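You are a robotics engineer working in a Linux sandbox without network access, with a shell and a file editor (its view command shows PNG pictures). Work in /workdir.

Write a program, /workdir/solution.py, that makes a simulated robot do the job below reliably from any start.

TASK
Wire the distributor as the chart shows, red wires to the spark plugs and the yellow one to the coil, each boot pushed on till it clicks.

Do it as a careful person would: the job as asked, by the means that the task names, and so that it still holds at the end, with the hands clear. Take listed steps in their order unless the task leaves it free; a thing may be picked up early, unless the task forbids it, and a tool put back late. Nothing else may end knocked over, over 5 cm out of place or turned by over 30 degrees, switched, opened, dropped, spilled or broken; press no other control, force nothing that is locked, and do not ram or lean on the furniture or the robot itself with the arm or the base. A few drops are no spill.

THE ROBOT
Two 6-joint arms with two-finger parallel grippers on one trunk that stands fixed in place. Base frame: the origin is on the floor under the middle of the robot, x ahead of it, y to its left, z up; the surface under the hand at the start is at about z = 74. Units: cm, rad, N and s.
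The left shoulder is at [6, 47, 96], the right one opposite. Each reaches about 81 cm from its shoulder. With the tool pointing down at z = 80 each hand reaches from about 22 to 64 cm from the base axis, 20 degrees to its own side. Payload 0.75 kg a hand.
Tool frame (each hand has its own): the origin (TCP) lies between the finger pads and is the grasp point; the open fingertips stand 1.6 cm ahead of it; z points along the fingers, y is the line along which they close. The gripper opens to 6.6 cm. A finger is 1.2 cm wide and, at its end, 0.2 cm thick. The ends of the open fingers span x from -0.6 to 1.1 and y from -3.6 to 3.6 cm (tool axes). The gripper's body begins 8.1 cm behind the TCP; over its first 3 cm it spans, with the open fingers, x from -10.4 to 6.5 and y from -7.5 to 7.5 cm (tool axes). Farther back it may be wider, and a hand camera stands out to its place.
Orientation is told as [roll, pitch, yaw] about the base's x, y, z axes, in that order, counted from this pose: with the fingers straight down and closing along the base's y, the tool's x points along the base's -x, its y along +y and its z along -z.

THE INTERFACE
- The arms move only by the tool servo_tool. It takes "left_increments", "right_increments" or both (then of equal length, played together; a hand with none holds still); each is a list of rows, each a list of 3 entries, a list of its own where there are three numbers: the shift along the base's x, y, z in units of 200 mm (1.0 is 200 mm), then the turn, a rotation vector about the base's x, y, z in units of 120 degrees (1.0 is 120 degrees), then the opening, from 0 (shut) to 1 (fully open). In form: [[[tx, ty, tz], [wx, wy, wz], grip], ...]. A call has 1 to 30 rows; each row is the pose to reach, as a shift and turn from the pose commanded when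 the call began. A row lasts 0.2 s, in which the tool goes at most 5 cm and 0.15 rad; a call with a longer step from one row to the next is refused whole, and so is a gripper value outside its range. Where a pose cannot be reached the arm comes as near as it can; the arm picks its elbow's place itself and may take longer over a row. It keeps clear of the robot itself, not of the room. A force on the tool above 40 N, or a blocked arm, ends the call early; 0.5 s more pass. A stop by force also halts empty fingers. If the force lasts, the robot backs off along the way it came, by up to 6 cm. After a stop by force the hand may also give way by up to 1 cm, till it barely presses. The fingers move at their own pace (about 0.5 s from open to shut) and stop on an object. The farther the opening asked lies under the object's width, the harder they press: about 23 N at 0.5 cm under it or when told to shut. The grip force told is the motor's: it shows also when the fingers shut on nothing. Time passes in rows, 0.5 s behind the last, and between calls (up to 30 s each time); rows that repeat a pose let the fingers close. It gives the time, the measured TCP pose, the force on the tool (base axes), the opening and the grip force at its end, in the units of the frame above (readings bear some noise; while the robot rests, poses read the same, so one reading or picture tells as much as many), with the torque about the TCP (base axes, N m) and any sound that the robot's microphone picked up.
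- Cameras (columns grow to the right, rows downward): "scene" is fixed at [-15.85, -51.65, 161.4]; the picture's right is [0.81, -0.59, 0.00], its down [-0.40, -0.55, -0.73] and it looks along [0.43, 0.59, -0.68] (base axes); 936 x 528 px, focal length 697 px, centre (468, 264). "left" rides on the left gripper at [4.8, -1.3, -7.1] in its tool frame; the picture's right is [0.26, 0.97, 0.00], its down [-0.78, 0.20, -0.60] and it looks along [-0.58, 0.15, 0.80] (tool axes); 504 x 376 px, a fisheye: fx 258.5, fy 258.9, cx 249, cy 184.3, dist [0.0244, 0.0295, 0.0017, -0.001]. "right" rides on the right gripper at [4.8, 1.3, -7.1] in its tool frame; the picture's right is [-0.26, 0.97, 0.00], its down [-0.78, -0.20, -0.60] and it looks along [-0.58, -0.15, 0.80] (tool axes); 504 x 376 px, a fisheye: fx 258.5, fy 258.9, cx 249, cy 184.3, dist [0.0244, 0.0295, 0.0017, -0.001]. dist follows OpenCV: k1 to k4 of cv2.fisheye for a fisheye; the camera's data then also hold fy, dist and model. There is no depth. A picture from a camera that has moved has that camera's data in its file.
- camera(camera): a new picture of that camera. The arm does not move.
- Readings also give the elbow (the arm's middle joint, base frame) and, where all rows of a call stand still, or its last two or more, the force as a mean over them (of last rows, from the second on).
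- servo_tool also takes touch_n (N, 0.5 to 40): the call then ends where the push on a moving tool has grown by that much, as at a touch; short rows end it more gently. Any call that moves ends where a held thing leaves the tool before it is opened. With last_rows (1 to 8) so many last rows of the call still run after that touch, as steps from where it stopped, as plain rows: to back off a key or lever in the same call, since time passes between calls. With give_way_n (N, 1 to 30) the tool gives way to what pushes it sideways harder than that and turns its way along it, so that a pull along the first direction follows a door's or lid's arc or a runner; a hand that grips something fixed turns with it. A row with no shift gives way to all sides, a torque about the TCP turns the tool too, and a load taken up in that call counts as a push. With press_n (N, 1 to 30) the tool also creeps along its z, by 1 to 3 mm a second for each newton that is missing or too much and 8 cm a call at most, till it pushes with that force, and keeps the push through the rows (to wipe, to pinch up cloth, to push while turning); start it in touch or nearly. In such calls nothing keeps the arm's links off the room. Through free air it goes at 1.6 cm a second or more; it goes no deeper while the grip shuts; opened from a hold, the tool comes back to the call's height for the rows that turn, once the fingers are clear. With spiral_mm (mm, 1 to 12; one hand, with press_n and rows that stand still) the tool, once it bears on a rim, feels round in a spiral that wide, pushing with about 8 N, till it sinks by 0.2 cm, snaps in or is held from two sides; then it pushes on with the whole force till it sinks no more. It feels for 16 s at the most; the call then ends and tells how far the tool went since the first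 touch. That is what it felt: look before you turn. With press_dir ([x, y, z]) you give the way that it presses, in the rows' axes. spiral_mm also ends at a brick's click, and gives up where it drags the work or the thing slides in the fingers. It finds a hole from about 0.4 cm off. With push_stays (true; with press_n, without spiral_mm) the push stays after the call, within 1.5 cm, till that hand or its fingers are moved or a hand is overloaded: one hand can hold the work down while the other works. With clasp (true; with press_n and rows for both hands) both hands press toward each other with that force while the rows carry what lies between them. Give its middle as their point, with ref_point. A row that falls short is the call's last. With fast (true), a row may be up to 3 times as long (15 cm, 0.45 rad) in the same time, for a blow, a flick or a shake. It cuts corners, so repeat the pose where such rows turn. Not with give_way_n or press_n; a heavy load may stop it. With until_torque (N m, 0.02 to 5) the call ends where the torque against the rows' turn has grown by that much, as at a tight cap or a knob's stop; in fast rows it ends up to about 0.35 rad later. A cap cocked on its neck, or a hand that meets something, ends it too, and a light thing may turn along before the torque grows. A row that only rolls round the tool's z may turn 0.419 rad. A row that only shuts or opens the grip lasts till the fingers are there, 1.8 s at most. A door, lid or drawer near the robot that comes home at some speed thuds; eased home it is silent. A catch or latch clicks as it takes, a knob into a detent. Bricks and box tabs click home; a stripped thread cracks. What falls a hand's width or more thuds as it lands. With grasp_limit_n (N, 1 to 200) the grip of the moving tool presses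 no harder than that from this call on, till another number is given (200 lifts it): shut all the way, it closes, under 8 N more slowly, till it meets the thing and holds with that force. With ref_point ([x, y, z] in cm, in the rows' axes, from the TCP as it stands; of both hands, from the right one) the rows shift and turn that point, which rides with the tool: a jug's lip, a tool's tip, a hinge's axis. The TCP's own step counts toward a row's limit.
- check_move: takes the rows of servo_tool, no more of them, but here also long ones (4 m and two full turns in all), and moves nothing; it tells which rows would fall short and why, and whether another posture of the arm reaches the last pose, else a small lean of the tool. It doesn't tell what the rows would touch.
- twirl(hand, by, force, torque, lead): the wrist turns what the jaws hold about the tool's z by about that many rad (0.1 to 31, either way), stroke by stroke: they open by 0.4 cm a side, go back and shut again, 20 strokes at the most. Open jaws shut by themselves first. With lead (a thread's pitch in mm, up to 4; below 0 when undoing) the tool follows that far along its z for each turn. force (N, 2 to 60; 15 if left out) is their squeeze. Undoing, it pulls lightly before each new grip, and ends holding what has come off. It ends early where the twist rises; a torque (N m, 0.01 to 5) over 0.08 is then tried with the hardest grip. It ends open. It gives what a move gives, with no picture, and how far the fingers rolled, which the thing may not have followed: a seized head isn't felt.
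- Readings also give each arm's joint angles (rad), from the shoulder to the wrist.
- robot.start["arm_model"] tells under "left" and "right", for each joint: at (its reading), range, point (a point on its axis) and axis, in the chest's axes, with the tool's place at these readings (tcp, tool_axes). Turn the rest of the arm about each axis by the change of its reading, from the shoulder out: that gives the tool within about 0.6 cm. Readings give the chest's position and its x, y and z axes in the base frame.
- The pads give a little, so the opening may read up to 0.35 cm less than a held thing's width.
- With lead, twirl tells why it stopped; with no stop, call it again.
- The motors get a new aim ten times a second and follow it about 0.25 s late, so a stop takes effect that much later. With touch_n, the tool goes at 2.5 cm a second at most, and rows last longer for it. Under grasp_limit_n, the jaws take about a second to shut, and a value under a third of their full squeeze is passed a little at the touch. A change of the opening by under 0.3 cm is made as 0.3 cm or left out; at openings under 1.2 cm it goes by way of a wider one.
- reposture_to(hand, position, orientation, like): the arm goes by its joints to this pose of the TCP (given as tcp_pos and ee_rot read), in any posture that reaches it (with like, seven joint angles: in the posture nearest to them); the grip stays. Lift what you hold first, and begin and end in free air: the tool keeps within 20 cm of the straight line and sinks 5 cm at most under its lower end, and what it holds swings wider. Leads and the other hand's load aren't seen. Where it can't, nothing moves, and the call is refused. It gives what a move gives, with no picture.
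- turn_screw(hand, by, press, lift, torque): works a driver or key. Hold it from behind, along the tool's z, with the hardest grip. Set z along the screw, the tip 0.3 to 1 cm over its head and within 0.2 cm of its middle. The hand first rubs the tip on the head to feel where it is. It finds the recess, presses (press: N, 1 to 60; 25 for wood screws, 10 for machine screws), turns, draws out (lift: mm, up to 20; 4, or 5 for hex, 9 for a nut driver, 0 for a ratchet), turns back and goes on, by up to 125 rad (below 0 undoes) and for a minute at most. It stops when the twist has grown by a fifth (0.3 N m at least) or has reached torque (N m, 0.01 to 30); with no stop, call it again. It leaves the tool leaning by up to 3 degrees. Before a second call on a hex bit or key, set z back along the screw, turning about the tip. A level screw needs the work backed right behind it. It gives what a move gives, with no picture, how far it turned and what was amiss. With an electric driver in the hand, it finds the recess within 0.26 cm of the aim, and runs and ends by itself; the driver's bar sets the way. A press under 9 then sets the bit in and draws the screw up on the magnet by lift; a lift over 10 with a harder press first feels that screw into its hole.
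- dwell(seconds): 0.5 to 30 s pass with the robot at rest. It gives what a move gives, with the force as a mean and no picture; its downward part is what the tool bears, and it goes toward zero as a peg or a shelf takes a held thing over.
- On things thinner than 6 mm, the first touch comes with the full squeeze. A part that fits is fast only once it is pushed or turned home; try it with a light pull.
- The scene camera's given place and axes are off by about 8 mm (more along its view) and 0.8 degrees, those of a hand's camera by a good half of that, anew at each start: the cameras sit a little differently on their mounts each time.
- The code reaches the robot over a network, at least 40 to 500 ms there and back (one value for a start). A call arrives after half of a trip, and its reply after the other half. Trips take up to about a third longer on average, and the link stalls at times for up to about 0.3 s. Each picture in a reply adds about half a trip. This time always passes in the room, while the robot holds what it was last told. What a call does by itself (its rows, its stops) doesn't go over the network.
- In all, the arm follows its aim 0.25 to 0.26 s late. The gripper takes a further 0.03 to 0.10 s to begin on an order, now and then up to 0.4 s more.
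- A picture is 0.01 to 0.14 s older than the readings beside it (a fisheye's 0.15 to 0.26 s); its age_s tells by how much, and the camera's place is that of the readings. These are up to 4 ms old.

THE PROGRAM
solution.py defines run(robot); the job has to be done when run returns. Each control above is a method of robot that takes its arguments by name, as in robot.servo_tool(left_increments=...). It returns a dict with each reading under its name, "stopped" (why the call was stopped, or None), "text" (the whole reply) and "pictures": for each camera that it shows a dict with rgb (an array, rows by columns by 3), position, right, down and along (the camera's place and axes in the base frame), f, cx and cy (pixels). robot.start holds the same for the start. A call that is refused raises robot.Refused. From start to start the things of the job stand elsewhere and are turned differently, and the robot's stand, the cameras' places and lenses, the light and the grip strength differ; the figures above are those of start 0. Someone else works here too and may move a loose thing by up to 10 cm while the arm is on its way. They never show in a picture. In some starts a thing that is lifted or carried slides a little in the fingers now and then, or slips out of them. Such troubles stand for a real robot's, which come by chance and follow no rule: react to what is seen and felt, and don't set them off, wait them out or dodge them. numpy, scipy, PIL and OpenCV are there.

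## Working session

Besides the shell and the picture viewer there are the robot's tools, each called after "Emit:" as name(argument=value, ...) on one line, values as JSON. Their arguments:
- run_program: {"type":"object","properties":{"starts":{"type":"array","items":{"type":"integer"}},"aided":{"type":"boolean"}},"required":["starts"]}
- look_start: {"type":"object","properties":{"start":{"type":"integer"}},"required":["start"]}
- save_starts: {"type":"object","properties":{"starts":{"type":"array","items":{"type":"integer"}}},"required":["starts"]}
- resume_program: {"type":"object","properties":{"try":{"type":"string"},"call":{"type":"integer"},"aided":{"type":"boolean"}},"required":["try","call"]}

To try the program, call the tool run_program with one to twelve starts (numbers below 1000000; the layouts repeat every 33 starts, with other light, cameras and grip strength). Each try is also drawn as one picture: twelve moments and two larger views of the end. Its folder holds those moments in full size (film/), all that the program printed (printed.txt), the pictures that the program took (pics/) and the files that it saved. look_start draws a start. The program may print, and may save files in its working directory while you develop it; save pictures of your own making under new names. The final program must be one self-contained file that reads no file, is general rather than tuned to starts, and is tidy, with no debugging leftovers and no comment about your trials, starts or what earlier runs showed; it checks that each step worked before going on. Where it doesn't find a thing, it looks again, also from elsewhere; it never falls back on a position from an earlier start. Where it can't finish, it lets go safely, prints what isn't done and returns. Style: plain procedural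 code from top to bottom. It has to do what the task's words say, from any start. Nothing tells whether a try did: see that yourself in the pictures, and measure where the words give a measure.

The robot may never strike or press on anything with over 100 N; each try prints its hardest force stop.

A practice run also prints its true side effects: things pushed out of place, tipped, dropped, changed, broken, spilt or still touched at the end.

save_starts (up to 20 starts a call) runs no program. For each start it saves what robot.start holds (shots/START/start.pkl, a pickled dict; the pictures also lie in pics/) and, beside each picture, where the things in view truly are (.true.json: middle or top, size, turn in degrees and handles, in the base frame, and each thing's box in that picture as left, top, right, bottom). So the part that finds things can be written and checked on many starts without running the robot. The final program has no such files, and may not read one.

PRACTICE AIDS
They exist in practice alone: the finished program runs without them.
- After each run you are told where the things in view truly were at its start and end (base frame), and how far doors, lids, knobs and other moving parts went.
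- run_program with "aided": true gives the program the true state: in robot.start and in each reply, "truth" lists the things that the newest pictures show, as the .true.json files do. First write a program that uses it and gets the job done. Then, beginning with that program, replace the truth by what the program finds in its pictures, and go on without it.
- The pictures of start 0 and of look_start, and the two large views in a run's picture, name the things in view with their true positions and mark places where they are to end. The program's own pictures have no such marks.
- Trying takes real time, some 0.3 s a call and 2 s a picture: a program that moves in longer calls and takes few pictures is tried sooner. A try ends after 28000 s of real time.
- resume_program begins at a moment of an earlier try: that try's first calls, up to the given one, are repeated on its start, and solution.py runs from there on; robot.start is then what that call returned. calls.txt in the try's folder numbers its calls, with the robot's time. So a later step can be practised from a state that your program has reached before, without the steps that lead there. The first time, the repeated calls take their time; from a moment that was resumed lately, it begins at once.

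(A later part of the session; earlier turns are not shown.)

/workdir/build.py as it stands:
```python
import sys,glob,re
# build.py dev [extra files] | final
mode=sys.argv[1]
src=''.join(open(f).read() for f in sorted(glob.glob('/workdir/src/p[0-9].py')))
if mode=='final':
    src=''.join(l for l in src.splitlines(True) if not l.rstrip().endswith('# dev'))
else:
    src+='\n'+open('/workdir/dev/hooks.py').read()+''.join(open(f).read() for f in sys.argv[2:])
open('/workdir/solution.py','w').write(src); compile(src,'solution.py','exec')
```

```bash
cd /workdir && python build.py dev && wc -l solution.py src/*.py && diff -r src src_v10 | head -300; ls
```

```text
  1829 solution.py
   246 src/p1.py
   348 src/p2.py
   236 src/p3.py
   178 src/p4.py
   201 src/p5.py
   352 src/p6.py
   236 src/p7.py
  3626 total
diff -r src/p1.py src_v10/p1.py
158,167d157
< def eased(arm):
<     """The commanded joint angles with which the arm stays where it is and presses on nothing."""
<     return arm["joints"] - slack(arm, arm["joints"]).mean(0)
< 
< 
< def pressing(arm, force):
<     """The change of the commanded joint angles with which the tool presses down that much harder."""
<     return -force * levers(arm, arm["joints"], 0) / STIFFNESS
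< 
< 
diff -r src/p2.py src_v10/p2.py
340c340
<            "placed": {}, "seated": {}, "hung": [], "clicks": 0, "pops": 0}
---
>            "seated": {}, "hung": [], "clicks": 0, "pops": 0}
345c345
<         arm["seen at"], arm["aim"] = arm["joints"], eased(arm)
---
>         arm["seen at"], arm["aim"] = arm["joints"], arm["joints"] - slack(arm, arm["joints"]).mean(0)
diff -r src/p3.py src_v10/p3.py
144c144
<         arm["aim"] = eased(arm) + pressing(arm, reply[hand + "_contact_force"][2])
---
>         arm["aim"] = arm["joints"] - slack(arm, arm["joints"]).mean(0)
198,199c198,199
<     knots = np.clip([knots[:, 0], middle, knots[:, 1], joints_for(job, hand, entry)], JOINT_LOW, JOINT_HIGH)
<     knots = np.stack(np.broadcast_arrays(arm["joints"], *knots, joints_for(job, hand, goal)), 1)
---
>     knots = [arm["joints"], knots[:, 0], middle, knots[:, 1], *(joints_for(job, hand, T) for T in (entry, goal))]
>     knots = np.stack(np.broadcast_arrays(*knots), 1)
203a204
>     cost += 300 * np.maximum(-joint_room(paths[:, 7:]).min(1), 0)
diff -r src/p5.py src_v10/p5.py
75,79d74
< def by_engine(job, boot):
<     """Whether a boot lies so near the engine that a short pull outward may make room to grip it."""
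<     return boot["lies"] and abs(boot["state"][1] - job["values"][1]) < 26 and job["searches"] < 4
< 
< 
91,92c86
<         unsure = 100 if 1 in states else 6 + 12 * np.sqrt(np.trace(boot["doubt"][:3, :3]))
<         return cost + 0.1 * abs(out) + 20 * (out < 0) + unsure * (not boot["lies"])
---
>         return cost + 0.1 * abs(out) + 20 * (out < 0) + (not boot["lies"]) * (100 if 1 in states else 12)
130c124
<     A step without a post only lays the wire out elsewhere.
---
>     A step without a post only moves the boot away from the engine.
147c141
<         cost += 20 if by_engine(job, boot) or not boot["lies"] else 30
---
>         cost += 20 + 10 * max(abs(boot["state"][1] - job["values"][1]) - 25, 0)
diff -r src/p6.py src_v10/p6.py
156d155
<             job["shunned"].append(spot)
188,196c187,188
< def lift(job, hand, height):
<     """Draws a boot straight up; its coming free may stop the hand once."""
<     goal = shift(height * UP) @ tool_pose(job, hand)
<     if not slide(job, hand, goal, 0.3) and job["pops"]:
<         slide(job, hand, goal, 0.3)
< 
< 
< def grip_on_post(job, hand, boot, colour, before, after):
<     """Grips a boot that stands on a post, at this pose in the engine's frame; returns its pose in the hand, or None."""
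---
> def pull_off(job, hand, post, colour, before, after):
>     """Grips the boot on a post and pulls it off; returns its pose in the hand, or None."""
198c190
<         return backed(engine_pose(job["values"]) @ boot @ invert(before), distance)
---
>         return backed(post_pose(job, post) @ pose(about(2, job["seated"][post]), 0 * UP) @ invert(before), distance)
207,220c199,206
<     if held is None:
<         let_go(job, hand)
<     return held
< 
< 
< def pull_off(job, hand, post, colour, held):
<     """Pulls a gripped boot off its post; returns its pose in the hand, or None."""
<     lift(job, hand, 5)
<     if job["pops"]:
<         job["pops"] -= 1
<         del job["seated"][post], job["placed"][post]
<         held = boot_in_hand(job, hand, colour, held, known=False)[0]
<         if holding(job, hand):
<             return held
---
>     if held is not None:
>         slide(job, hand, shift(5 * UP) @ tool_pose(job, hand), 0.3)
>         if job["pops"]:
>             job["pops"] -= 1
>             del job["seated"][post]
>             held = boot_in_hand(job, hand, colour, held, known=False)[0]
>             if holding(job, hand):
>                 return held
251c237
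<     step = pressing(arm, 3)
---
>     step = -3 * levers(arm, arm["joints"], 0) / STIFFNESS
257c243
<     command(job, hand, np.linspace(arm["aim"], eased(arm), 5)[1:])
---
>     command(job, hand, np.linspace(arm["aim"], arm["joints"] - slack(arm, arm["joints"]).mean(0), 5)[1:])
286c272
<     planned, spin, pushes, blocks, height, bias = None, None, 0, 0, np.inf, np.zeros(3)
---
>     planned, spin, pushes, height, bias = None, None, 0, np.inf, np.zeros(3)
300c286
<             job["seated"][post] = job["placed"][post] = heading_of(boot[:3, 0])
---
>             job["seated"][post] = heading_of(boot[:3, 0])
302d287
<         lift(job, hand, 4)
318d302
<         job["placed"][post] = spin
349,350c333,334
<         blocks += not slide(job, hand, goal, 0.4)
<         if pushes == 3 or blocks == 5:
---
>         slide(job, hand, goal, 0.4)
>         if pushes == 3:
diff -r src/p7.py src_v10/p7.py
69,71c69
<             boot, supposed = settled(fits, second), dict(job, seated=dict(job["seated"]))
<             if second or not boot["lies"]:
<                 boot = settled(narrowed(fits, earlier), second)
---
>             boot, supposed = settled(narrowed(fits, earlier), second), dict(job, seated=dict(job["seated"]))
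84c82
<         earlier += [s for fits in blobs for s in fits if s["fit"] > 0.8]
---
>         earlier += [s for fits in blobs for s in fits if second and s["fit"] > 0.8]
115c113
<         if by_engine(job, boot):
---
>         if boot["lies"]:
120c118
<         note("=== result", "aside" if by_engine(job, boot) else "down", "True")  # dev
---
>         note("=== result", "aside" if boot["lies"] else "down", "True")  # dev
125,129c123,124
< def reseat(job, wire, post):
<     """Grips the boot on a post again; returns whether it got hold of it.
< 
<     A loose boot is pushed home.  A seated one is taken off and seated otherwise, for its wire to hang within reach.
<     """
---
> def rehang(job, wire, post):
>     """Takes a wire's first end off again and seats it otherwise, so that its second end hangs within reach."""
131,134c126,127
<     loose = post not in job["seated"]
<     stands = pose(about(2, job["placed" if loose else "seated"][post]), POSTS[post] + 0.5 * loose * UP)
<     there = engine_pose(job["values"]) @ stands
<     boot = {"state": np.r_[middle_of(there), UP], "lies": False, "bow": there[:3, 0]}
---
>     hangs = job["seated"][post]
>     job["hung"].append((post, hangs))
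136,137c129,131
<     steps = [step for step in next_steps(bare, wire) if step["post"] == post or not loose]
<     plans = [(hand, step, *plan_grasp(bare, hand, boot, step)) for hand in hands_for(boot["state"]) for step in steps]
---
>     boot = {"state": np.r_[middle_of(post_pose(job, post)), UP], "lies": False, "bow": level(hangs + job["values"][3])}
>     plans = [(hand, step, *plan_grasp(bare, hand, boot, step))
>              for hand, step in product(hands_for(boot["state"]), next_steps(bare, wire))]
139,142c133,134
<     note("  plan", hand, step["post"], "cost %.1f" % cost, "loose" * loose)  # dev
<     held = grip_on_post(job, hand, stands, step["colour"], *grasp) if cost < OUT_OF_QUESTION else None
<     if held is not None and not loose:
<         held = pull_off(job, hand, post, step["colour"], held)
---
>     note("  plan", hand, step["post"], "cost %.1f" % cost)  # dev
>     held = pull_off(job, hand, post, step["colour"], *grasp) if cost < OUT_OF_QUESTION else None
146d137
<     return held is not None
161,164c152
<     """Looks at the engine from both sides, and forgets the boots that are off their posts.
< 
<     A boot that was placed on a post and still shows there, but doesn't count as seated, is loose.
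<     """
---
>     """Looks at the engine from both sides, and forgets the boots that are off their posts."""
168c156
<         for post in set(ends) & set(job["placed"]):
---
>         for post in set(ends) & set(job["seated"]):
172c160
<     for rank, post in enumerate(sorted(job["seated"], key=shares.get)):
---
>     for rank, post in enumerate(sorted(shares, key=shares.get)):
175,177d162
<     for post, share in shares.items():
<         if post not in job["seated"] and share < 0.65:
<             del job["placed"][post]
196,197d180
<         if job["pops"] or len(job["placed"]) > len(job["seated"]) or len(job["seated"]) == len(POSTS):
<             check_boots(job)
205,206c188
<         loose = [step["post"] for step in steps if step["post"] in job["placed"]]
<         found = any(reseat(job, wire, post) for post in loose) or fit_end(job, steps)
---
>         found = fit_end(job, steps)
209c191
<         if ends_on(job, wire) == 1 and tries[wire] < MOST_TRIES and (not found or len(job["failed"]) > 2):
---
>         if job["pops"] or len(job["seated"]) == len(POSTS) or (not found and ends_on(job, wire)):
211,214c193,195
<             if stage == (wire, set(job["seated"])):
<                 post = steps[0]["other"]
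<                 job["hung"].append((post, job["seated"][post]))
<                 reseat(job, wire, post)
---
>         stuck = stage == (wire, set(job["seated"])) and (not found or len(job["failed"]) > 2)
>         if stuck and ends_on(job, wire) and tries[wire] < MOST_TRIES:
>             rehang(job, wire, steps[0]["other"])
build.py
dev
final_v5.py
final_v7.py
final_v8.py
mk.sh
mont.py
n.sh
nt.sh
pics
resume.json
rs.sh
runs
shots
show.py
solution.py
src
src_v1
src_v10
src_v2
src_v3
src_v4
src_v5
src_v6
src_v7
src_v8
src_v9
st.sh
start0
tmp_f.png
tmp_g.png
v
```

Emit:
run_program(starts=[339,340,341,342,343,344,345,346,347,348,349,350], aided=true)

```text
start 339: the program ran to its end; ended at 703 s after 347 calls; force stops 0; side effects: none; picture: runs/039_start339/film.png
truly, at the start (base frame, cm): red plug wire middle [46.1, 29.0, 74.4]; red boot middle [31.2, 26.5, 74.9], turned -90.0 degrees; red boot middle [61.0, 26.8, 74.9], turned -90.0 degrees; red plug wire middle [45.5, 36.3, 74.4]; red boot middle [30.5, 35.2, 74.9], turned -95.0 degrees; red boot middle [60.2, 32.6, 74.9], turned -95.0 degrees; red plug wire middle [45.3, 40.8, 74.4]; red boot middle [30.3, 40.3, 74.9], turned -97.0 degrees; red boot middle [59.8, 36.5, 74.9], turned -97.0 degrees; red plug wire middle [45.1, -20.2, 74.4]; red boot middle [30.4, -16.5, 74.9], turned -95.0 degrees; red boot middle [60.1, -19.0, 74.9], turned -95.0 degrees; yellow coil wire middle [46.2, -31.3, 74.4]; yellow boot middle [31.1, -32.2, 74.9], turned -77.0 degrees; yellow boot middle [60.1, -25.5, 74.9], turned -77.0 degrees
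truly, at the end (base frame, cm): red plug wire middle [44.6, 14.2, 93.3]; red boot middle [38.9, 7.6, 86.9], turned -73.0 degrees; red boot middle [52.7, 17.1, 85.5], turned -13.0 degrees; red plug wire middle [47.2, 3.2, 94.2]; red boot middle [52.7, 1.0, 85.5], turned -72.0 degrees; red boot middle [44.1, 7.7, 86.9], turned 25.0 degrees; red plug wire middle [44.7, 7.7, 93.4]; red boot middle [38.9, 2.4, 86.9], turned -67.0 degrees; red boot middle [52.7, 9.0, 85.5], turned -11.0 degrees; red plug wire middle [48.1, -1.8, 94.3]; red boot middle [43.9, 2.4, 87.0], turned -2.0 degrees; red boot middle [52.8, -7.0, 85.5], turned 177.0 degrees; yellow coil wire middle [39.6, -1.2, 95.9]; yellow boot middle [41.5, 5.0, 88.1], turned -129.0 degrees; yellow boot middle [41.0, -7.5, 87.9], turned 116.0 degrees

start 340: the program ran to its end; ended at 764 s after 338 calls; force stops 0; side effects: none; picture: runs/039_start340/film.png
truly, at the start (base frame, cm): red plug wire middle [44.4, 34.7, 74.4]; red boot middle [29.4, 33.8, 74.9], turned -95.0 degrees; red boot middle [59.0, 30.9, 74.9], turned -95.0 degrees; red plug wire middle [43.9, 43.0, 74.4]; red boot middle [28.9, 42.0, 74.9], turned -95.0 degrees; red boot middle [58.5, 39.2, 74.9], turned -95.0 degrees; red plug wire middle [41.2, 49.9, 74.4]; red boot middle [26.2, 50.9, 74.9], turned -103.0 degrees; red boot middle [55.2, 44.2, 74.9], turned -103.0 degrees; red plug wire middle [45.2, -15.2, 74.4]; red boot middle [30.8, -10.6, 74.9], turned -99.0 degrees; red boot middle [60.3, -15.0, 74.9], turned -99.0 degrees; yellow coil wire middle [41.3, -25.3, 74.4]; yellow boot middle [26.4, -22.9, 74.9], turned -90.0 degrees; yellow boot middle [56.2, -22.9, 74.9], turned -90.0 degrees
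truly, at the end (base frame, cm): red plug wire middle [44.0, 8.9, 94.5]; red boot middle [39.1, 12.7, 87.0], turned 100.0 degrees; red boot middle [47.7, 5.8, 85.6], turned -90.0 degrees; red plug wire middle [40.0, 12.6, 93.6]; red boot middle [33.9, 7.4, 86.9], turned -66.0 degrees; red boot middle [47.7, 13.9, 85.5], turned -32.0 degrees; red plug wire middle [40.8, 17.8, 93.7]; red boot middle [33.9, 12.6, 86.9], turned -87.0 degrees; red boot middle [47.7, 22.0, 85.5], turned 70.0 degrees; red plug wire middle [43.2, 2.8, 94.3]; red boot middle [39.1, 7.5, 87.0], turned -26.0 degrees; red boot middle [47.7, -2.0, 85.5], turned 172.0 degrees; yellow coil wire middle [37.1, 4.3, 96.2]; yellow boot middle [36.6, 10.1, 88.2], turned -68.0 degrees; yellow boot middle [36.0, -2.5, 87.9], turned 113.0 degrees

start 341: the program ran to its end; ended at 770 s after 344 calls; force stops 0; side effects: none; picture: runs/039_start341/film.png
truly, at the start (base frame, cm): red plug wire middle [44.8, 36.5, 74.4]; red boot middle [29.8, 35.4, 74.9], turned -95.0 degrees; red boot middle [59.4, 32.8, 74.9], turned -95.0 degrees; red plug wire middle [41.3, 41.9, 74.4]; red boot middle [26.2, 41.1, 74.9], turned -96.0 degrees; red boot middle [55.9, 37.9, 74.9], turned -96.0 degrees; red plug wire middle [41.5, 49.7, 74.4]; red boot middle [26.8, 46.4, 74.9], turned -86.0 degrees; red boot middle [56.5, 48.2, 74.9], turned -87.0 degrees; red plug wire middle [50.9, -14.3, 74.5]; red boot middle [36.2, -11.3, 74.9], turned -93.0 degrees; red boot middle [66.0, -12.8, 74.9], turned -93.0 degrees; yellow coil wire middle [42.8, -22.9, 74.4]; yellow boot middle [27.9, -25.0, 74.9], turned -72.0 degrees; yellow boot middle [56.3, -16.0, 74.9], turned -72.0 degrees
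truly, at the end (base frame, cm): red plug wire middle [43.4, 8.9, 94.5]; red boot middle [39.0, 12.7, 86.9], turned 113.0 degrees; red boot middle [47.7, 6.0, 85.5], turned -62.0 degrees; red plug wire middle [39.8, 12.6, 93.5]; red boot middle [33.9, 7.4, 86.9], turned -75.0 degrees; red boot middle [47.7, 14.0, 85.5], turned -11.0 degrees; red plug wire middle [39.7, 19.1, 93.3]; red boot middle [33.9, 12.6, 86.9], turned -81.0 degrees; red boot middle [47.7, 22.0, 85.5], turned -11.0 degrees; red plug wire middle [43.7, 2.0, 94.3]; red boot middle [39.1, 7.5, 86.9], turned -55.0 degrees; red boot middle [47.7, -2.0, 85.5], turned 142.0 degrees; yellow coil wire middle [35.6, 3.9, 96.2]; yellow boot middle [36.4, 10.1, 88.1], turned -88.0 degrees; yellow boot middle [36.0, -2.5, 87.9], turned 114.0 degrees

start 342: the program ran to its end; ended at 813 s after 358 calls; force stops 0; side effects: none; picture: runs/039_start342/film.png
truly, at the start (base frame, cm): red plug wire middle [42.0, 29.6, 74.4]; red boot middle [26.9, 28.4, 74.9], turned -95.0 degrees; red boot middle [56.6, 26.1, 74.9], turned -95.0 degrees; red plug wire middle [42.4, 37.0, 74.4]; red boot middle [27.5, 35.1, 74.9], turned -92.0 degrees; red boot middle [57.2, 34.2, 74.9], turned -92.0 degrees; red plug wire middle [40.9, 46.9, 74.4]; red boot middle [26.4, 42.6, 74.9], turned -83.0 degrees; red boot middle [56.0, 46.4, 74.9], turned -83.0 degrees; red plug wire middle [54.6, -22.0, 74.4]; red boot middle [39.9, -18.5, 74.9], turned -95.0 degrees; red boot middle [69.5, -20.1, 74.9], turned -91.0 degrees; yellow coil wire middle [48.5, -32.1, 74.8]; yellow boot middle [33.4, -33.1, 74.9], turned 85.0 degrees; yellow boot middle [63.2, -35.8, 74.9], turned 85.0 degrees
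truly, at the end (base frame, cm): red plug wire middle [39.5, 8.3, 93.2]; red boot middle [33.9, 2.4, 86.9], turned -75.0 degrees; red boot middle [47.7, 9.2, 85.6], turned -16.0 degrees; red plug wire middle [42.7, 3.5, 94.5]; red boot middle [39.0, 7.7, 87.0], turned 153.0 degrees; red boot middle [47.7, 1.0, 85.5], turned -13.0 degrees; red plug wire middle [39.6, 14.4, 93.2]; red boot middle [33.9, 7.6, 86.9], turned -78.0 degrees; red boot middle [47.7, 17.1, 85.5], turned -17.0 degrees; red plug wire middle [42.3, -3.4, 94.1]; red boot middle [39.1, 2.5, 87.0], turned -88.0 degrees; red boot middle [47.7, -7.0, 85.5], turned 152.0 degrees; yellow coil wire middle [35.4, -0.7, 96.2]; yellow boot middle [36.0, -7.5, 87.9], turned 102.0 degrees; yellow boot middle [36.3, 5.1, 88.2], turned -75.0 degrees

start 343: the program ran to its end; ended at 744 s after 354 calls; force stops 0; side effects: none; picture: runs/039_start343/film.png
truly, at the start (base frame, cm): red plug wire middle [48.6, 22.3, 74.4]; red boot middle [33.6, 22.0, 74.9], turned -98.0 degrees; red boot middle [63.1, 17.8, 74.9], turned -98.0 degrees; red plug wire middle [40.2, 30.4, 74.4]; red boot middle [25.5, 27.4, 74.9], turned -88.0 degrees; red boot middle [55.2, 28.6, 74.9], turned -88.0 degrees; red plug wire middle [48.5, 35.1, 74.4]; red boot middle [33.4, 35.9, 74.9], turned -102.0 degrees; red boot middle [62.5, 29.7, 74.9], turned -102.0 degrees; red plug wire middle [47.8, -22.8, 74.4]; red boot middle [32.4, -21.2, 74.9], turned -82.0 degrees; red boot middle [63.2, -22.0, 74.9], turned -102.0 degrees; yellow coil wire middle [56.4, -29.6, 74.4]; yellow boot middle [41.8, -33.4, 74.9], turned -66.0 degrees; yellow boot middle [69.1, -21.3, 74.9], turned -66.0 degrees
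truly, at the end (base frame, cm): red plug wire middle [39.8, 2.6, 93.5]; red boot middle [33.9, -2.6, 86.9], turned -71.0 degrees; red boot middle [47.7, 4.0, 85.5], turned -12.0 degrees; red plug wire middle [42.3, -2.2, 94.2]; red boot middle [47.7, -4.0, 85.5], turned -23.0 degrees; red boot middle [39.1, 2.7, 86.9], turned 69.0 degrees; red plug wire middle [39.7, 9.2, 93.3]; red boot middle [33.9, 2.6, 86.9], turned -85.0 degrees; red boot middle [47.7, 12.0, 85.5], turned -16.0 degrees; red plug wire middle [43.4, -8.0, 94.4]; red boot middle [39.1, -2.6, 86.9], turned -86.0 degrees; red boot middle [47.7, -12.1, 85.5], turned 104.0 degrees; yellow coil wire middle [35.7, -6.5, 96.2]; yellow boot middle [36.5, 0.0, 88.1], turned -107.0 degrees; yellow boot middle [36.0, -12.5, 87.9], turned 95.0 degrees

start 344: the program ran to its end; ended at 743 s after 344 calls; force stops 0; side effects: none; picture: runs/039_start344/film.png
truly, at the start (base frame, cm): red plug wire middle [39.8, 39.9, 74.4]; red boot middle [25.5, 35.2, 74.9], turned -81.0 degrees; red boot middle [54.9, 39.8, 74.9], turned -81.0 degrees; red plug wire middle [41.9, 47.5, 74.4]; red boot middle [26.9, 45.4, 74.9], turned -91.0 degrees; red boot middle [56.7, 44.9, 74.9], turned -91.0 degrees; red plug wire middle [41.5, 55.7, 74.4]; red boot middle [26.4, 55.8, 74.9], turned -99.0 degrees; red boot middle [55.8, 50.9, 74.9], turned -99.0 degrees; red plug wire middle [40.7, -12.5, 74.4]; red boot middle [25.7, -10.5, 74.9], turned -88.0 degrees; red boot middle [55.5, -9.6, 74.9], turned -88.0 degrees; yellow coil wire middle [46.2, -20.1, 74.4]; yellow boot middle [31.3, -22.0, 74.9], turned -74.0 degrees; yellow boot middle [59.8, -13.5, 74.9], turned -73.0 degrees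; wiring chart middle [73.4, 45.8, 87.3], turned -92.0 degrees
truly, at the end (base frame, cm): red plug wire middle [43.5, 14.5, 94.6]; red boot middle [47.7, 11.0, 85.5], turned -46.0 degrees; red boot middle [39.1, 17.6, 86.9], turned 127.0 degrees; red plug wire middle [39.8, 17.8, 93.4]; red boot middle [33.9, 12.4, 86.9], turned -75.0 degrees; red boot middle [47.7, 19.0, 85.5], turned -24.0 degrees; red plug wire middle [39.7, 24.2, 93.3]; red boot middle [33.9, 17.6, 86.9], turned -83.0 degrees; red boot middle [47.7, 27.0, 85.5], turned -17.0 degrees; red plug wire middle [42.9, 6.8, 94.2]; red boot middle [39.1, 12.4, 86.9], turned -40.0 degrees; red boot middle [47.8, 3.0, 85.5], turned 174.0 degrees; yellow coil wire middle [37.2, 9.3, 96.1]; yellow boot middle [36.5, 15.0, 88.1], turned -56.0 degrees; yellow boot middle [36.0, 2.5, 87.9], turned 119.0 degrees; booster middle [35.5, -77.5, 75.8], turned -20.0 degrees

start 345: the program ran to its end; ended at 827 s after 374 calls; force stops 0; side effects: none; picture: runs/039_start345/film.png
truly, at the start (base frame, cm): red plug wire middle [49.0, 26.7, 74.4]; red boot middle [34.0, 25.1, 74.9], turned -93.0 degrees; red boot middle [63.7, 23.6, 74.9], turned -93.0 degrees; red plug wire middle [47.1, 31.3, 74.4]; red boot middle [32.1, 30.2, 74.9], turned -95.0 degrees; red boot middle [61.7, 27.6, 74.9], turned -95.0 degrees; red plug wire middle [47.5, 41.9, 74.4]; red boot middle [32.7, 39.3, 74.9], turned -89.0 degrees; red boot middle [62.5, 39.8, 74.9], turned -89.0 degrees; red plug wire middle [56.8, -21.4, 74.4]; red boot middle [41.9, -23.9, 74.9], turned -71.0 degrees; red boot middle [70.1, -14.3, 74.9], turned -71.0 degrees; yellow coil wire middle [56.0, -29.3, 74.4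]; yellow boot middle [40.9, -30.8, 74.9], turned -75.0 degrees; yellow boot middle [69.7, -23.0, 74.9], turned -75.0 degrees
truly, at the end (base frame, cm): red plug wire middle [44.8, 2.6, 93.5]; red boot middle [38.9, -2.6, 86.9], turned -78.0 degrees; red boot middle [52.7, 4.0, 85.5], turned -10.0 degrees; red plug wire middle [46.5, -1.4, 93.9]; red boot middle [52.7, -4.0, 85.5], turned -16.0 degrees; red boot middle [44.1, 2.8, 87.0], turned 37.0 degrees; red plug wire middle [44.6, 9.1, 93.3]; red boot middle [38.9, 2.6, 86.9], turned -66.0 degrees; red boot middle [52.7, 12.0, 85.5], turned -12.0 degrees; red plug wire middle [48.2, -8.2, 94.3]; red boot middle [44.1, -2.5, 86.9], turned -62.0 degrees; red boot middle [52.7, -12.1, 85.6], turned 139.0 degrees; yellow coil wire middle [41.0, -6.5, 96.2]; yellow boot middle [41.5, 0.1, 88.1], turned -104.0 degrees; yellow boot middle [41.0, -12.5, 87.9], turned 92.0 degrees

start 346: the program ran to its end; ended at 928 s after 413 calls; force stops 0; side effects: none; picture: runs/039_start346/film.png
truly, at the start (base frame, cm): red plug wire middle [48.3, 30.6, 74.4]; red boot middle [33.6, 26.9, 74.9], turned -85.0 degrees; red boot middle [63.3, 29.5, 74.9], turned -85.0 degrees; red plug wire middle [44.7, 35.2, 74.4]; red boot middle [30.0, 31.8, 74.9], turned -86.0 degrees; red boot middle [59.7, 33.7, 74.9], turned -87.0 degrees; red plug wire middle [48.9, 44.5, 74.4]; red boot middle [34.3, 40.7, 74.9], turned -85.0 degrees; red boot middle [64.0, 43.5, 74.9], turned -85.0 degrees; red plug wire middle [53.8, -22.3, 74.4]; red boot middle [38.8, -20.4, 74.9], turned -88.0 degrees; red boot middle [68.6, -19.2, 74.9], turned -88.0 degrees; yellow coil wire middle [55.1, -28.2, 74.4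]; yellow boot middle [40.0, -27.9, 74.9], turned -82.0 degrees; yellow boot middle [69.5, -23.6, 74.9], turned -82.0 degrees
truly, at the end (base frame, cm): red plug wire middle [44.9, 7.7, 93.5]; red boot middle [38.9, 2.4, 86.9], turned -77.0 degrees; red boot middle [52.7, 8.9, 85.5], turned -17.0 degrees; red plug wire middle [47.4, 3.1, 94.3]; red boot middle [52.7, 1.0, 85.5], turned -79.0 degrees; red boot middle [44.1, 7.6, 86.9], turned 28.0 degrees; red plug wire middle [45.0, 13.8, 93.4]; red boot middle [38.9, 7.6, 86.9], turned -80.0 degrees; red boot middle [52.8, 16.9, 85.6], turned -1.0 degrees; red plug wire middle [46.8, -3.8, 93.8]; red boot middle [44.1, 2.4, 86.9], turned -108.0 degrees; red boot middle [52.7, -7.0, 85.5], turned 172.0 degrees; yellow coil wire middle [41.1, -1.6, 96.2]; yellow boot middle [41.5, 5.0, 88.1], turned -104.0 degrees; yellow boot middle [41.0, -7.5, 87.9], turned 90.0 degrees

start 347: the program ran to its end; ended at 774 s after 350 calls; force stops 0; side effects: none; picture: runs/039_start347/film.png
truly, at the start (base frame, cm): red plug wire middle [39.6, 37.2, 74.4]; red boot middle [24.8, 34.6, 74.9], turned -89.0 degrees; red boot middle [54.6, 35.1, 74.9], turned -89.0 degrees; red plug wire middle [47.3, 41.8, 74.4]; red boot middle [32.4, 39.8, 74.9], turned -92.0 degrees; red boot middle [62.2, 38.9, 74.9], turned -92.0 degrees; red plug wire middle [46.1, 52.3, 74.4]; red boot middle [31.1, 54.3, 74.9], turned -107.0 degrees; red boot middle [59.7, 45.7, 74.9], turned -107.0 degrees; red plug wire middle [48.2, -16.7, 75.0]; red boot middle [33.3, -15.7, 74.9], turned -86.0 degrees; red boot middle [63.0, -13.5, 74.9], turned -87.0 degrees; yellow coil wire middle [41.2, -17.7, 75.2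]; yellow boot middle [26.6, -14.5, 75.0], turned -94.0 degrees; yellow boot middle [56.4, -16.6, 74.9], turned -94.0 degrees; wiring chart middle [77.4, 45.6, 87.3], turned -86.0 degrees
truly, at the end (base frame, cm): red plug wire middle [39.8, 12.9, 93.5]; red boot middle [34.0, 7.4, 86.9], turned -62.0 degrees; red boot middle [47.7, 14.0, 85.5], turned -31.0 degrees; red plug wire middle [42.2, 7.2, 94.1]; red boot middle [39.1, 12.6, 86.9], turned 104.0 degrees; red boot middle [47.7, 5.9, 85.5], turned -47.0 degrees; red plug wire middle [40.6, 18.0, 93.8]; red boot middle [33.8, 12.7, 86.9], turned -148.0 degrees; red boot middle [47.7, 22.0, 85.5], turned 4.0 degrees; red plug wire middle [43.4, 1.5, 93.9]; red boot middle [39.1, 7.4, 86.9], turned -26.0 degrees; red boot middle [47.8, -2.0, 85.6], turned 168.0 degrees; yellow coil wire middle [38.8, 4.4, 95.6]; yellow boot middle [36.4, 10.1, 88.1], turned 69.0 degrees; yellow boot middle [36.0, -2.5, 87.9], turned 102.0 degrees

start 348: the program ran to its end; ended at 810 s after 388 calls; force stops 0; side effects: none; picture: runs/039_start348/film.png
truly, at the start (base frame, cm): red plug wire middle [34.5, 36.1, 74.4]; red boot middle [19.6, 33.7, 74.9], turned -90.0 degrees; red boot middle [49.4, 33.6, 74.9], turned -90.0 degrees; red plug wire middle [39.2, 39.8, 74.4]; red boot middle [24.3, 37.4, 74.9], turned -90.0 degrees; red boot middle [54.1, 37.4, 74.9], turned -90.0 degrees; red plug wire middle [40.0, 49.1, 74.4]; red boot middle [25.0, 49.3, 74.9], turned -100.0 degrees; red boot middle [54.3, 44.2, 74.9], turned -100.0 degrees; red plug wire middle [48.2, -10.1, 74.4]; red boot middle [33.3, -12.9, 74.9], turned -70.0 degrees; red boot middle [61.3, -2.7, 74.9], turned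 -70.0 degrees; yellow coil wire middle [35.5, -22.0, 74.4]; yellow boot middle [20.8, -18.3, 74.9], turned -95.0 degrees; yellow boot middle [50.5, -20.8, 74.9], turned -95.0 degrees; wiring chart middle [71.6, 38.6, 87.3], turned -97.0 degrees
truly, at the end (base frame, cm): red plug wire middle [35.9, 18.1, 93.6]; red boot middle [28.9, 12.6, 86.9], turned -73.0 degrees; red boot middle [42.7, 22.1, 85.5], turned 92.0 degrees; red plug wire middle [38.4, 9.3, 94.6]; red boot middle [42.7, 6.0, 85.5], turned -45.0 degrees; red boot middle [34.1, 12.6, 86.9], turned 123.0 degrees; red plug wire middle [35.9, 11.2, 94.0]; red boot middle [28.9, 7.4, 86.9], turned -103.0 degrees; red boot middle [42.7, 14.0, 85.5], turned 52.0 degrees; red plug wire middle [38.2, 2.1, 94.3]; red boot middle [34.1, 7.5, 86.9], turned -52.0 degrees; red boot middle [42.7, -2.0, 85.5], turned 151.0 degrees; yellow coil wire middle [31.8, 3.4, 96.2]; yellow boot middle [31.5, 10.1, 88.1], turned -83.0 degrees; yellow boot middle [31.0, -2.6, 87.9], turned 91.0 degrees

start 349: the program ran to its end; ended at 733 s after 347 calls; force stops 0; side effects: none; picture: runs/039_start349/film.png
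truly, at the start (base frame, cm): red plug wire middle [41.9, 35.6, 74.4]; red boot middle [26.8, 35.2, 74.9], turned -98.0 degrees; red boot middle [56.3, 31.2, 74.9], turned -98.0 degrees; red plug wire middle [43.4, 42.4, 74.4]; red boot middle [28.3, 41.5, 74.9], turned -96.0 degrees; red boot middle [58.0, 38.5, 74.9], turned -96.0 degrees; red plug wire middle [43.2, 51.4, 74.4]; red boot middle [28.1, 50.7, 74.9], turned -97.0 degrees; red boot middle [57.8, 47.3, 74.9], turned -97.0 degrees; red plug wire middle [55.7, -16.3, 74.4]; red boot middle [40.7, -14.8, 74.9], turned -86.0 degrees; red boot middle [70.4, -12.9, 74.9], turned -86.0 degrees; yellow coil wire middle [46.5, -23.4, 74.4]; yellow boot middle [31.5, -21.2, 74.9], turned -89.0 degrees; yellow boot middle [61.3, -20.7, 74.9], turned -89.0 degrees; wiring chart middle [75.6, 39.6, 87.3], turned -83.0 degrees
truly, at the end (base frame, cm): red plug wire middle [43.7, 8.5, 94.5]; red boot middle [39.1, 12.6, 86.9], turned 107.0 degrees; red boot middle [47.7, 6.0, 85.5], turned -78.0 degrees; red plug wire middle [40.0, 18.7, 93.5]; red boot middle [33.9, 12.6, 87.0], turned -77.0 degrees; red boot middle [47.7, 22.0, 85.5], turned 38.0 degrees; red plug wire middle [41.5, 10.1, 94.2]; red boot middle [47.5, 14.1, 85.6], turned -177.0 degrees; red boot middle [33.9, 7.5, 86.9], turned 106.0 degrees; red plug wire middle [43.6, 2.2, 94.4]; red boot middle [39.1, 7.4, 86.9], turned -68.0 degrees; red boot middle [47.7, -2.0, 85.5], turned 126.0 degrees; yellow coil wire middle [38.8, 4.6, 95.4]; yellow boot middle [36.5, 10.1, 88.1], turned -55.0 degrees; yellow boot middle [36.0, -2.5, 87.9], turned 116.0 degrees

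start 350: the program ran to its end; ended at 1078 s after 476 calls; force stops 1, the hardest at 40 N; side effects: none; picture: runs/039_start350/film.png
truly, at the start (base frame, cm): red plug wire middle [40.1, 35.3, 74.4]; red boot middle [25.7, 30.9, 74.9], turned -82.0 degrees; red boot middle [55.2, 34.8, 74.9], turned -82.0 degrees; red plug wire middle [41.7, 43.3, 74.4]; red boot middle [26.9, 40.5, 74.9], turned -89.0 degrees; red boot middle [56.7, 41.2, 74.9], turned -89.0 degrees; red plug wire middle [44.5, 51.0, 74.4]; red boot middle [29.4, 51.3, 74.9], turned -100.0 degrees; red boot middle [58.7, 45.9, 74.9], turned -100.0 degrees; red plug wire middle [47.4, -15.7, 74.4]; red boot middle [32.6, -12.9, 74.9], turned -91.0 degrees; red boot middle [62.4, -13.5, 74.9], turned -91.0 degrees; yellow coil wire middle [42.9, -21.0, 74.4]; yellow boot middle [28.4, -16.7, 74.9], turned -97.0 degrees; yellow boot middle [57.9, -20.5, 74.9], turned -97.0 degrees
truly, at the end (base frame, cm): red plug wire middle [43.0, 8.9, 94.5]; red boot middle [39.1, 12.7, 87.0], turned 100.0 degrees; red boot middle [47.7, 6.0, 85.5], turned -81.0 degrees; red plug wire middle [42.3, 1.4, 94.1]; red boot middle [47.7, -2.0, 85.5], turned -33.0 degrees; red boot middle [39.1, 7.4, 86.9], turned 85.0 degrees; red plug wire middle [40.8, 11.5, 93.8]; red boot middle [33.9, 7.4, 86.9], turned -66.0 degrees; red boot middle [47.7, 14.0, 85.5], turned 94.0 degrees; red plug wire middle [34.5, 5.4, 77.9]; red boot middle [24.0, 15.7, 75.3], turned -123.0 degrees; red boot middle [47.5, 0.1, 82.9], turned -113.0 degrees; yellow coil wire middle [35.8, 3.9, 96.2]; yellow boot middle [36.5, 10.0, 88.1], turned -101.0 degrees; yellow boot middle [36.0, -2.5, 87.9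], turned 102.0 degrees
Not done: no boot on the tower 1
Not done: no boot on the plug 1
```

```bash
cd /workdir && ./st.sh 039 | sort -n; cat st.sh; cat n.sh
```

```text
339 T3 P3 P4 T4 K C T2 P2 T1 P1 | 347
340 T3 (P3-)[@148] P3 P4 T4 K C T2 P2 T1 P1 | 338
341 T3 P3 T4 P4 K C T2 P2 T1 P1 | 344
342 P3 T3 T4 P4 K C T2 (P2-)[@675] P2 T1 P1 | 358
343 T3 P3 T4 P4 C K T2 P2 T1 P1 | 354
344 P3 T3 P4 T4 K C T2 P2 T1 P1 | 344
345 T3 P3 aside T4 P4 C K T2 P2 T1 P1 | 374
346 T3 P3 T4 (P4?)[@317] reT4[p@415] P4 C K T2 P2 T1 P1 | 413
347 T3 P3 P4 T4 K C T2 P2 P1 T1 | 350
348 P3 T3 aside T4 P4 C K T2 P2 aside T1 P1 | 388
349 T3 P3 T4 P4 K C T2 P2 T1 P1 | 347
350 T3 P3 P4!lost[FFs@225] T4 P4 K C T2 P2 (T1-)[@857] (T1-)[@905] (T1?)[@955] (T1?)[@1050] (T1?)[@1114] (T1?)[@1185] (T1?)[@1279] (T1?)[@1350] | 476
#!/bin/bash
# st.sh RUN : one line a start: steps tried and their results
for d in $(ls -d runs/$1_start* | sort -t t -k3 -n); do
python - "$d" <<'PY'
import sys,re
d=sys.argv[1]; out=[]; L=open(d+'/notes.txt').read().splitlines()
sh=lambda p:p.replace('centre tower','C').replace('tower ','T').replace('plug ','P').replace('coil','K')
steps=[i for i,l in enumerate(L) if l.startswith('=== step')]+[len(L)]
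for a,b in zip(steps,steps[1:]):
    T='\n'.join(L[a:b]); m=re.search(r'=== result (.*) (True|False) ?(lost)?',T)
    s=sh(m[1])+('' if m[2]=='True' else '!'+(m[3] or '')) if m else '('+sh(re.search(r"'(.*?)'",L[a])[1])+('?' if '  off' not in T else '-')+')'
    s=('re'+s if 'rehang' in L[a] else s)
    x=''.join(c*T.count(k) for c,k in (('F','force on the tool passed'),('p','heard: pop'),('s','  stuck'),('t','thud'),('R','out of reach')))
    n=T.count('  over ')
    if x or n>5 or not m or m[2]!='True': s+='[%s%s@%d]'%(x,n if n>5 else '',a+1)
    out.append(s)
print(d.split('start')[1],' '.join(out),'|',L[-1].split()[-1])
PY
done
#!/bin/bash
# n.sh run from to [more excluded]
sed -n "$2,$3p" runs/$1/notes.txt | grep -Ev "miss|track|cmd.*None $|trace|route|  off |doubt [0-9][0-9][0-9]|plan.*cost [0-9][0-9][0-9]|  still|TEXT.*snap${4:+|$4}" | sed 's/  */ /g; s/\[ /[/g; s/ \]/]/g; s/[a-z]* joints allow[^|]*|//; s/stops so far[^|]*|//; s/ (the readings.*//; s/bow \[[^]]*\]//; s/ aside 0.0//; s/ skew 0//; s/array//g' | uniq | cut -c1-${W:-170}
```

View /workdir/runs/039_start350/film.png

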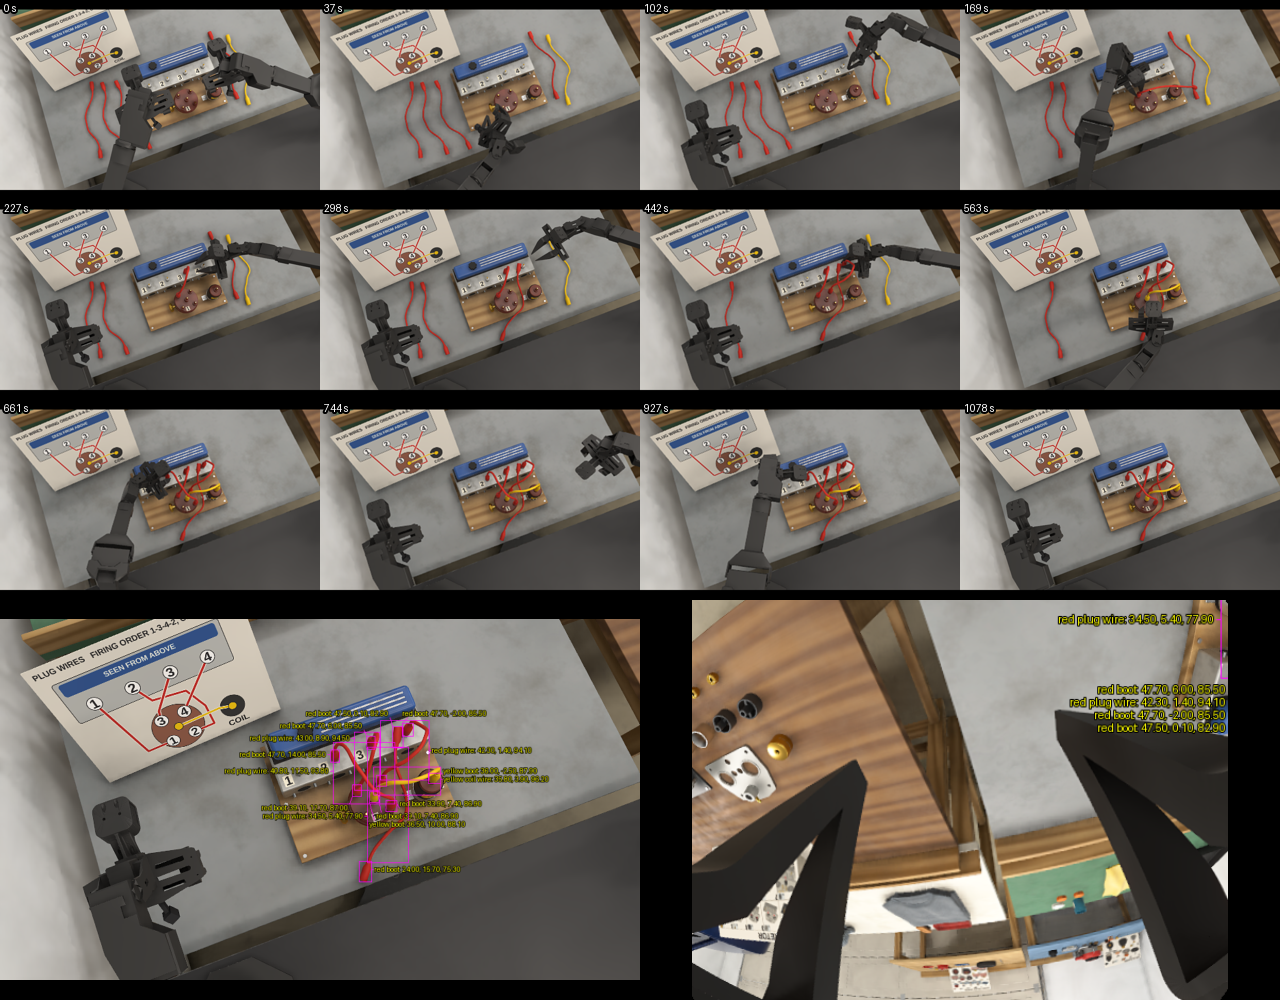

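```bash
cd /workdir && W=200 ./n.sh 039_start350 225 330
```

```text
=== step ['tower 4', 'plug 4'] call 93
 option [63.06 -13.22 73.93 -1. 0.02 -0.01] doubt 2.3 fit 0.99  TRUE [62.4, -13.5, 74.9] y-91 t90
 plan right [63.06 -13.22 73.93 -1. 0.02 -0.01] cost 53.7 slant 63 depth 1.0 skew 14 roll 80 gap 0.23
 plan right [63.06 -13.22 73.93 -1. 0.02 -0.01] cost 16.1 slant 55 depth 1.0 skew 27 roll 70 gap 0.39
 plan right [63.06 -13.22 73.93 -1. 0.02 -0.01] cost 29.6 slant 55 depth 1.0 skew 27 roll 70 gap 0.39
 option [32.75 -12.78 74.89 0.99 -0.03 0.13] doubt 2.3 fit 0.98  TRUE [32.6, -12.9, 74.9] y-91 t90
 plan right [32.75 -12.78 74.89 0.99 -0.03 0.13] cost 17.6 slant 55 depth 1.0 skew -27 roll 290 gap 0.40
 plan right [32.75 -12.78 74.89 0.99 -0.03 0.13] cost 23.9 slant 47 depth 1.0 skew -14 roll 290 gap 0.37
 plan right [32.75 -12.78 74.89 0.99 -0.03 0.13] cost 25.8 slant 55 depth 1.0 skew -27 roll 290 gap 0.40
 option [32.43 -12.16 73.72 1. 0.01 -0.05] doubt 2.2 fit 1.00  TRUE [32.6, -12.9, 74.9] y-91 t90
 plan right [32.43 -12.16 73.72 1. 0.01 -0.05] cost 20.1 slant 55 depth 1.0 skew -27 roll 290 gap 0.38
 plan right [32.43 -12.16 73.72 1. 0.01 -0.05] cost 26.2 slant 47 depth 1.0 skew -14 roll 290 gap 0.35
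 plan right [32.43 -12.16 73.72 1. 0.01 -0.05] cost 26.6 slant 85 depth 1.0 skew 14 roll 280 gap 0.40
 plan right [63.06 -13.22 73.93 -1. 0.02 -0.01] cost 16.1 slant 55 depth 1.0 skew 27 roll 70 gap 0.39
 again [62.48 -13.32 74.73 -0.99 0.01 0.02] surprise 0.4 fit 0.95 lying 0.2 TRUE [62.4, -13.5, 74.9] y-91 t90
 plan right [62.48 -13.32 74.73 -0.99 0.01 0.02] cost 17.0 slant 55 depth 1.0 skew 27 roll 70 gap 0.39
 again [62.45 -13.35 74.86 -1. 0.01 0.03] surprise 0.2 fit 0.90 lying 0.1 TRUE [62.4, -13.5, 74.9] y-91 t90
 again [62.45 -13.33 74.84 -1. 0.01 0.04] surprise 0.0 fit 0.93 lying 0.2 TRUE [62.4, -13.5, 74.9] y-91 t90
 held mouth [2.29 0.18 1.64] axis [-0.84 -0.09 -0.53] fit 0.91 w 1.65 world [63.19 -13.36 75.31 -0.94 -0.35 -0.02] TRUE [63.1, -13.5, 75.4] y-70 t93
 grip costs [4.98 6.47]
 seat plug 4 spin 170 cost 5.0
 upright 0.0 -30.0 16.0 0.55 cost -4.9 snag 0.0
 held: not seen
 over [0.04 -0. 4.29] lean [-0. 0.]
 held: not seen
 over [-0.08 0. 2.59] lean [-0. 0.]
 held: not seen
 over [-0.14 -0.07 1.1] lean [0. 0.]
 push [0.07 0.07 -0.07] [0.9, -1.5, 10.2] TRUE [47.7, -1.7, 86.7] y-175 t60
 push [0.13 0.08 -0.18] [-5.5, -5.6, 13.3] TRUE [47.8, -1.7, 86.6] y-174 t64
 push [0.08 0.12 -0.37] [-7.2, -3.7, 14.8] TRUE [47.8, -1.6, 86.5] y-173 t71
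 push [0.09 0.11 -0.57] [-3.8, -2.2, 17.1] TRUE [47.7, -1.6, 86.4] y-171 t78
 push [0.05 0.15 -0.72] [2.9, 3.2, 18.4] TRUE [47.7, -1.6, 86.3] y-169 t87
 push [-0.02 0.23 -0.95] [4.6, 3.2, 20.1] TRUE [47.6, -1.5, 86.2] y-167 t99
 push [-0.05 0.28 -1.15] [10.7, 9.0, 21.3] TRUE [47.6, -1.4, 86.1] y-165 t111
 push [-0.13 0.33 -1.39] [9.0, 10.0, 21.6] TRUE [47.5, -1.2, 86.0] y-163 t122
 push [-0.07 0.1 -2.2] [8.1, 9.0, 19.9] TRUE [46.3, -0.1, 85.1] y-112 t121
 push [-0.07 0.11 -2.2] [7.9, 10.0, 24.1] TRUE [46.3, -0.1, 85.1] y-112 t121
 held: not seen
 stuck [-0.07 0.21 -1.15] bias [0. 0. 0.]
 TEXT 130   stopped in row 7 (right hand): the force on the tool passed its limit at 40 N
 cmd right 7 t 293.8 F [2.5, 3.7, -3.6] w 1.04 stopped in row 7 (right hand): the force on the tool passed its limit at 40 N
```

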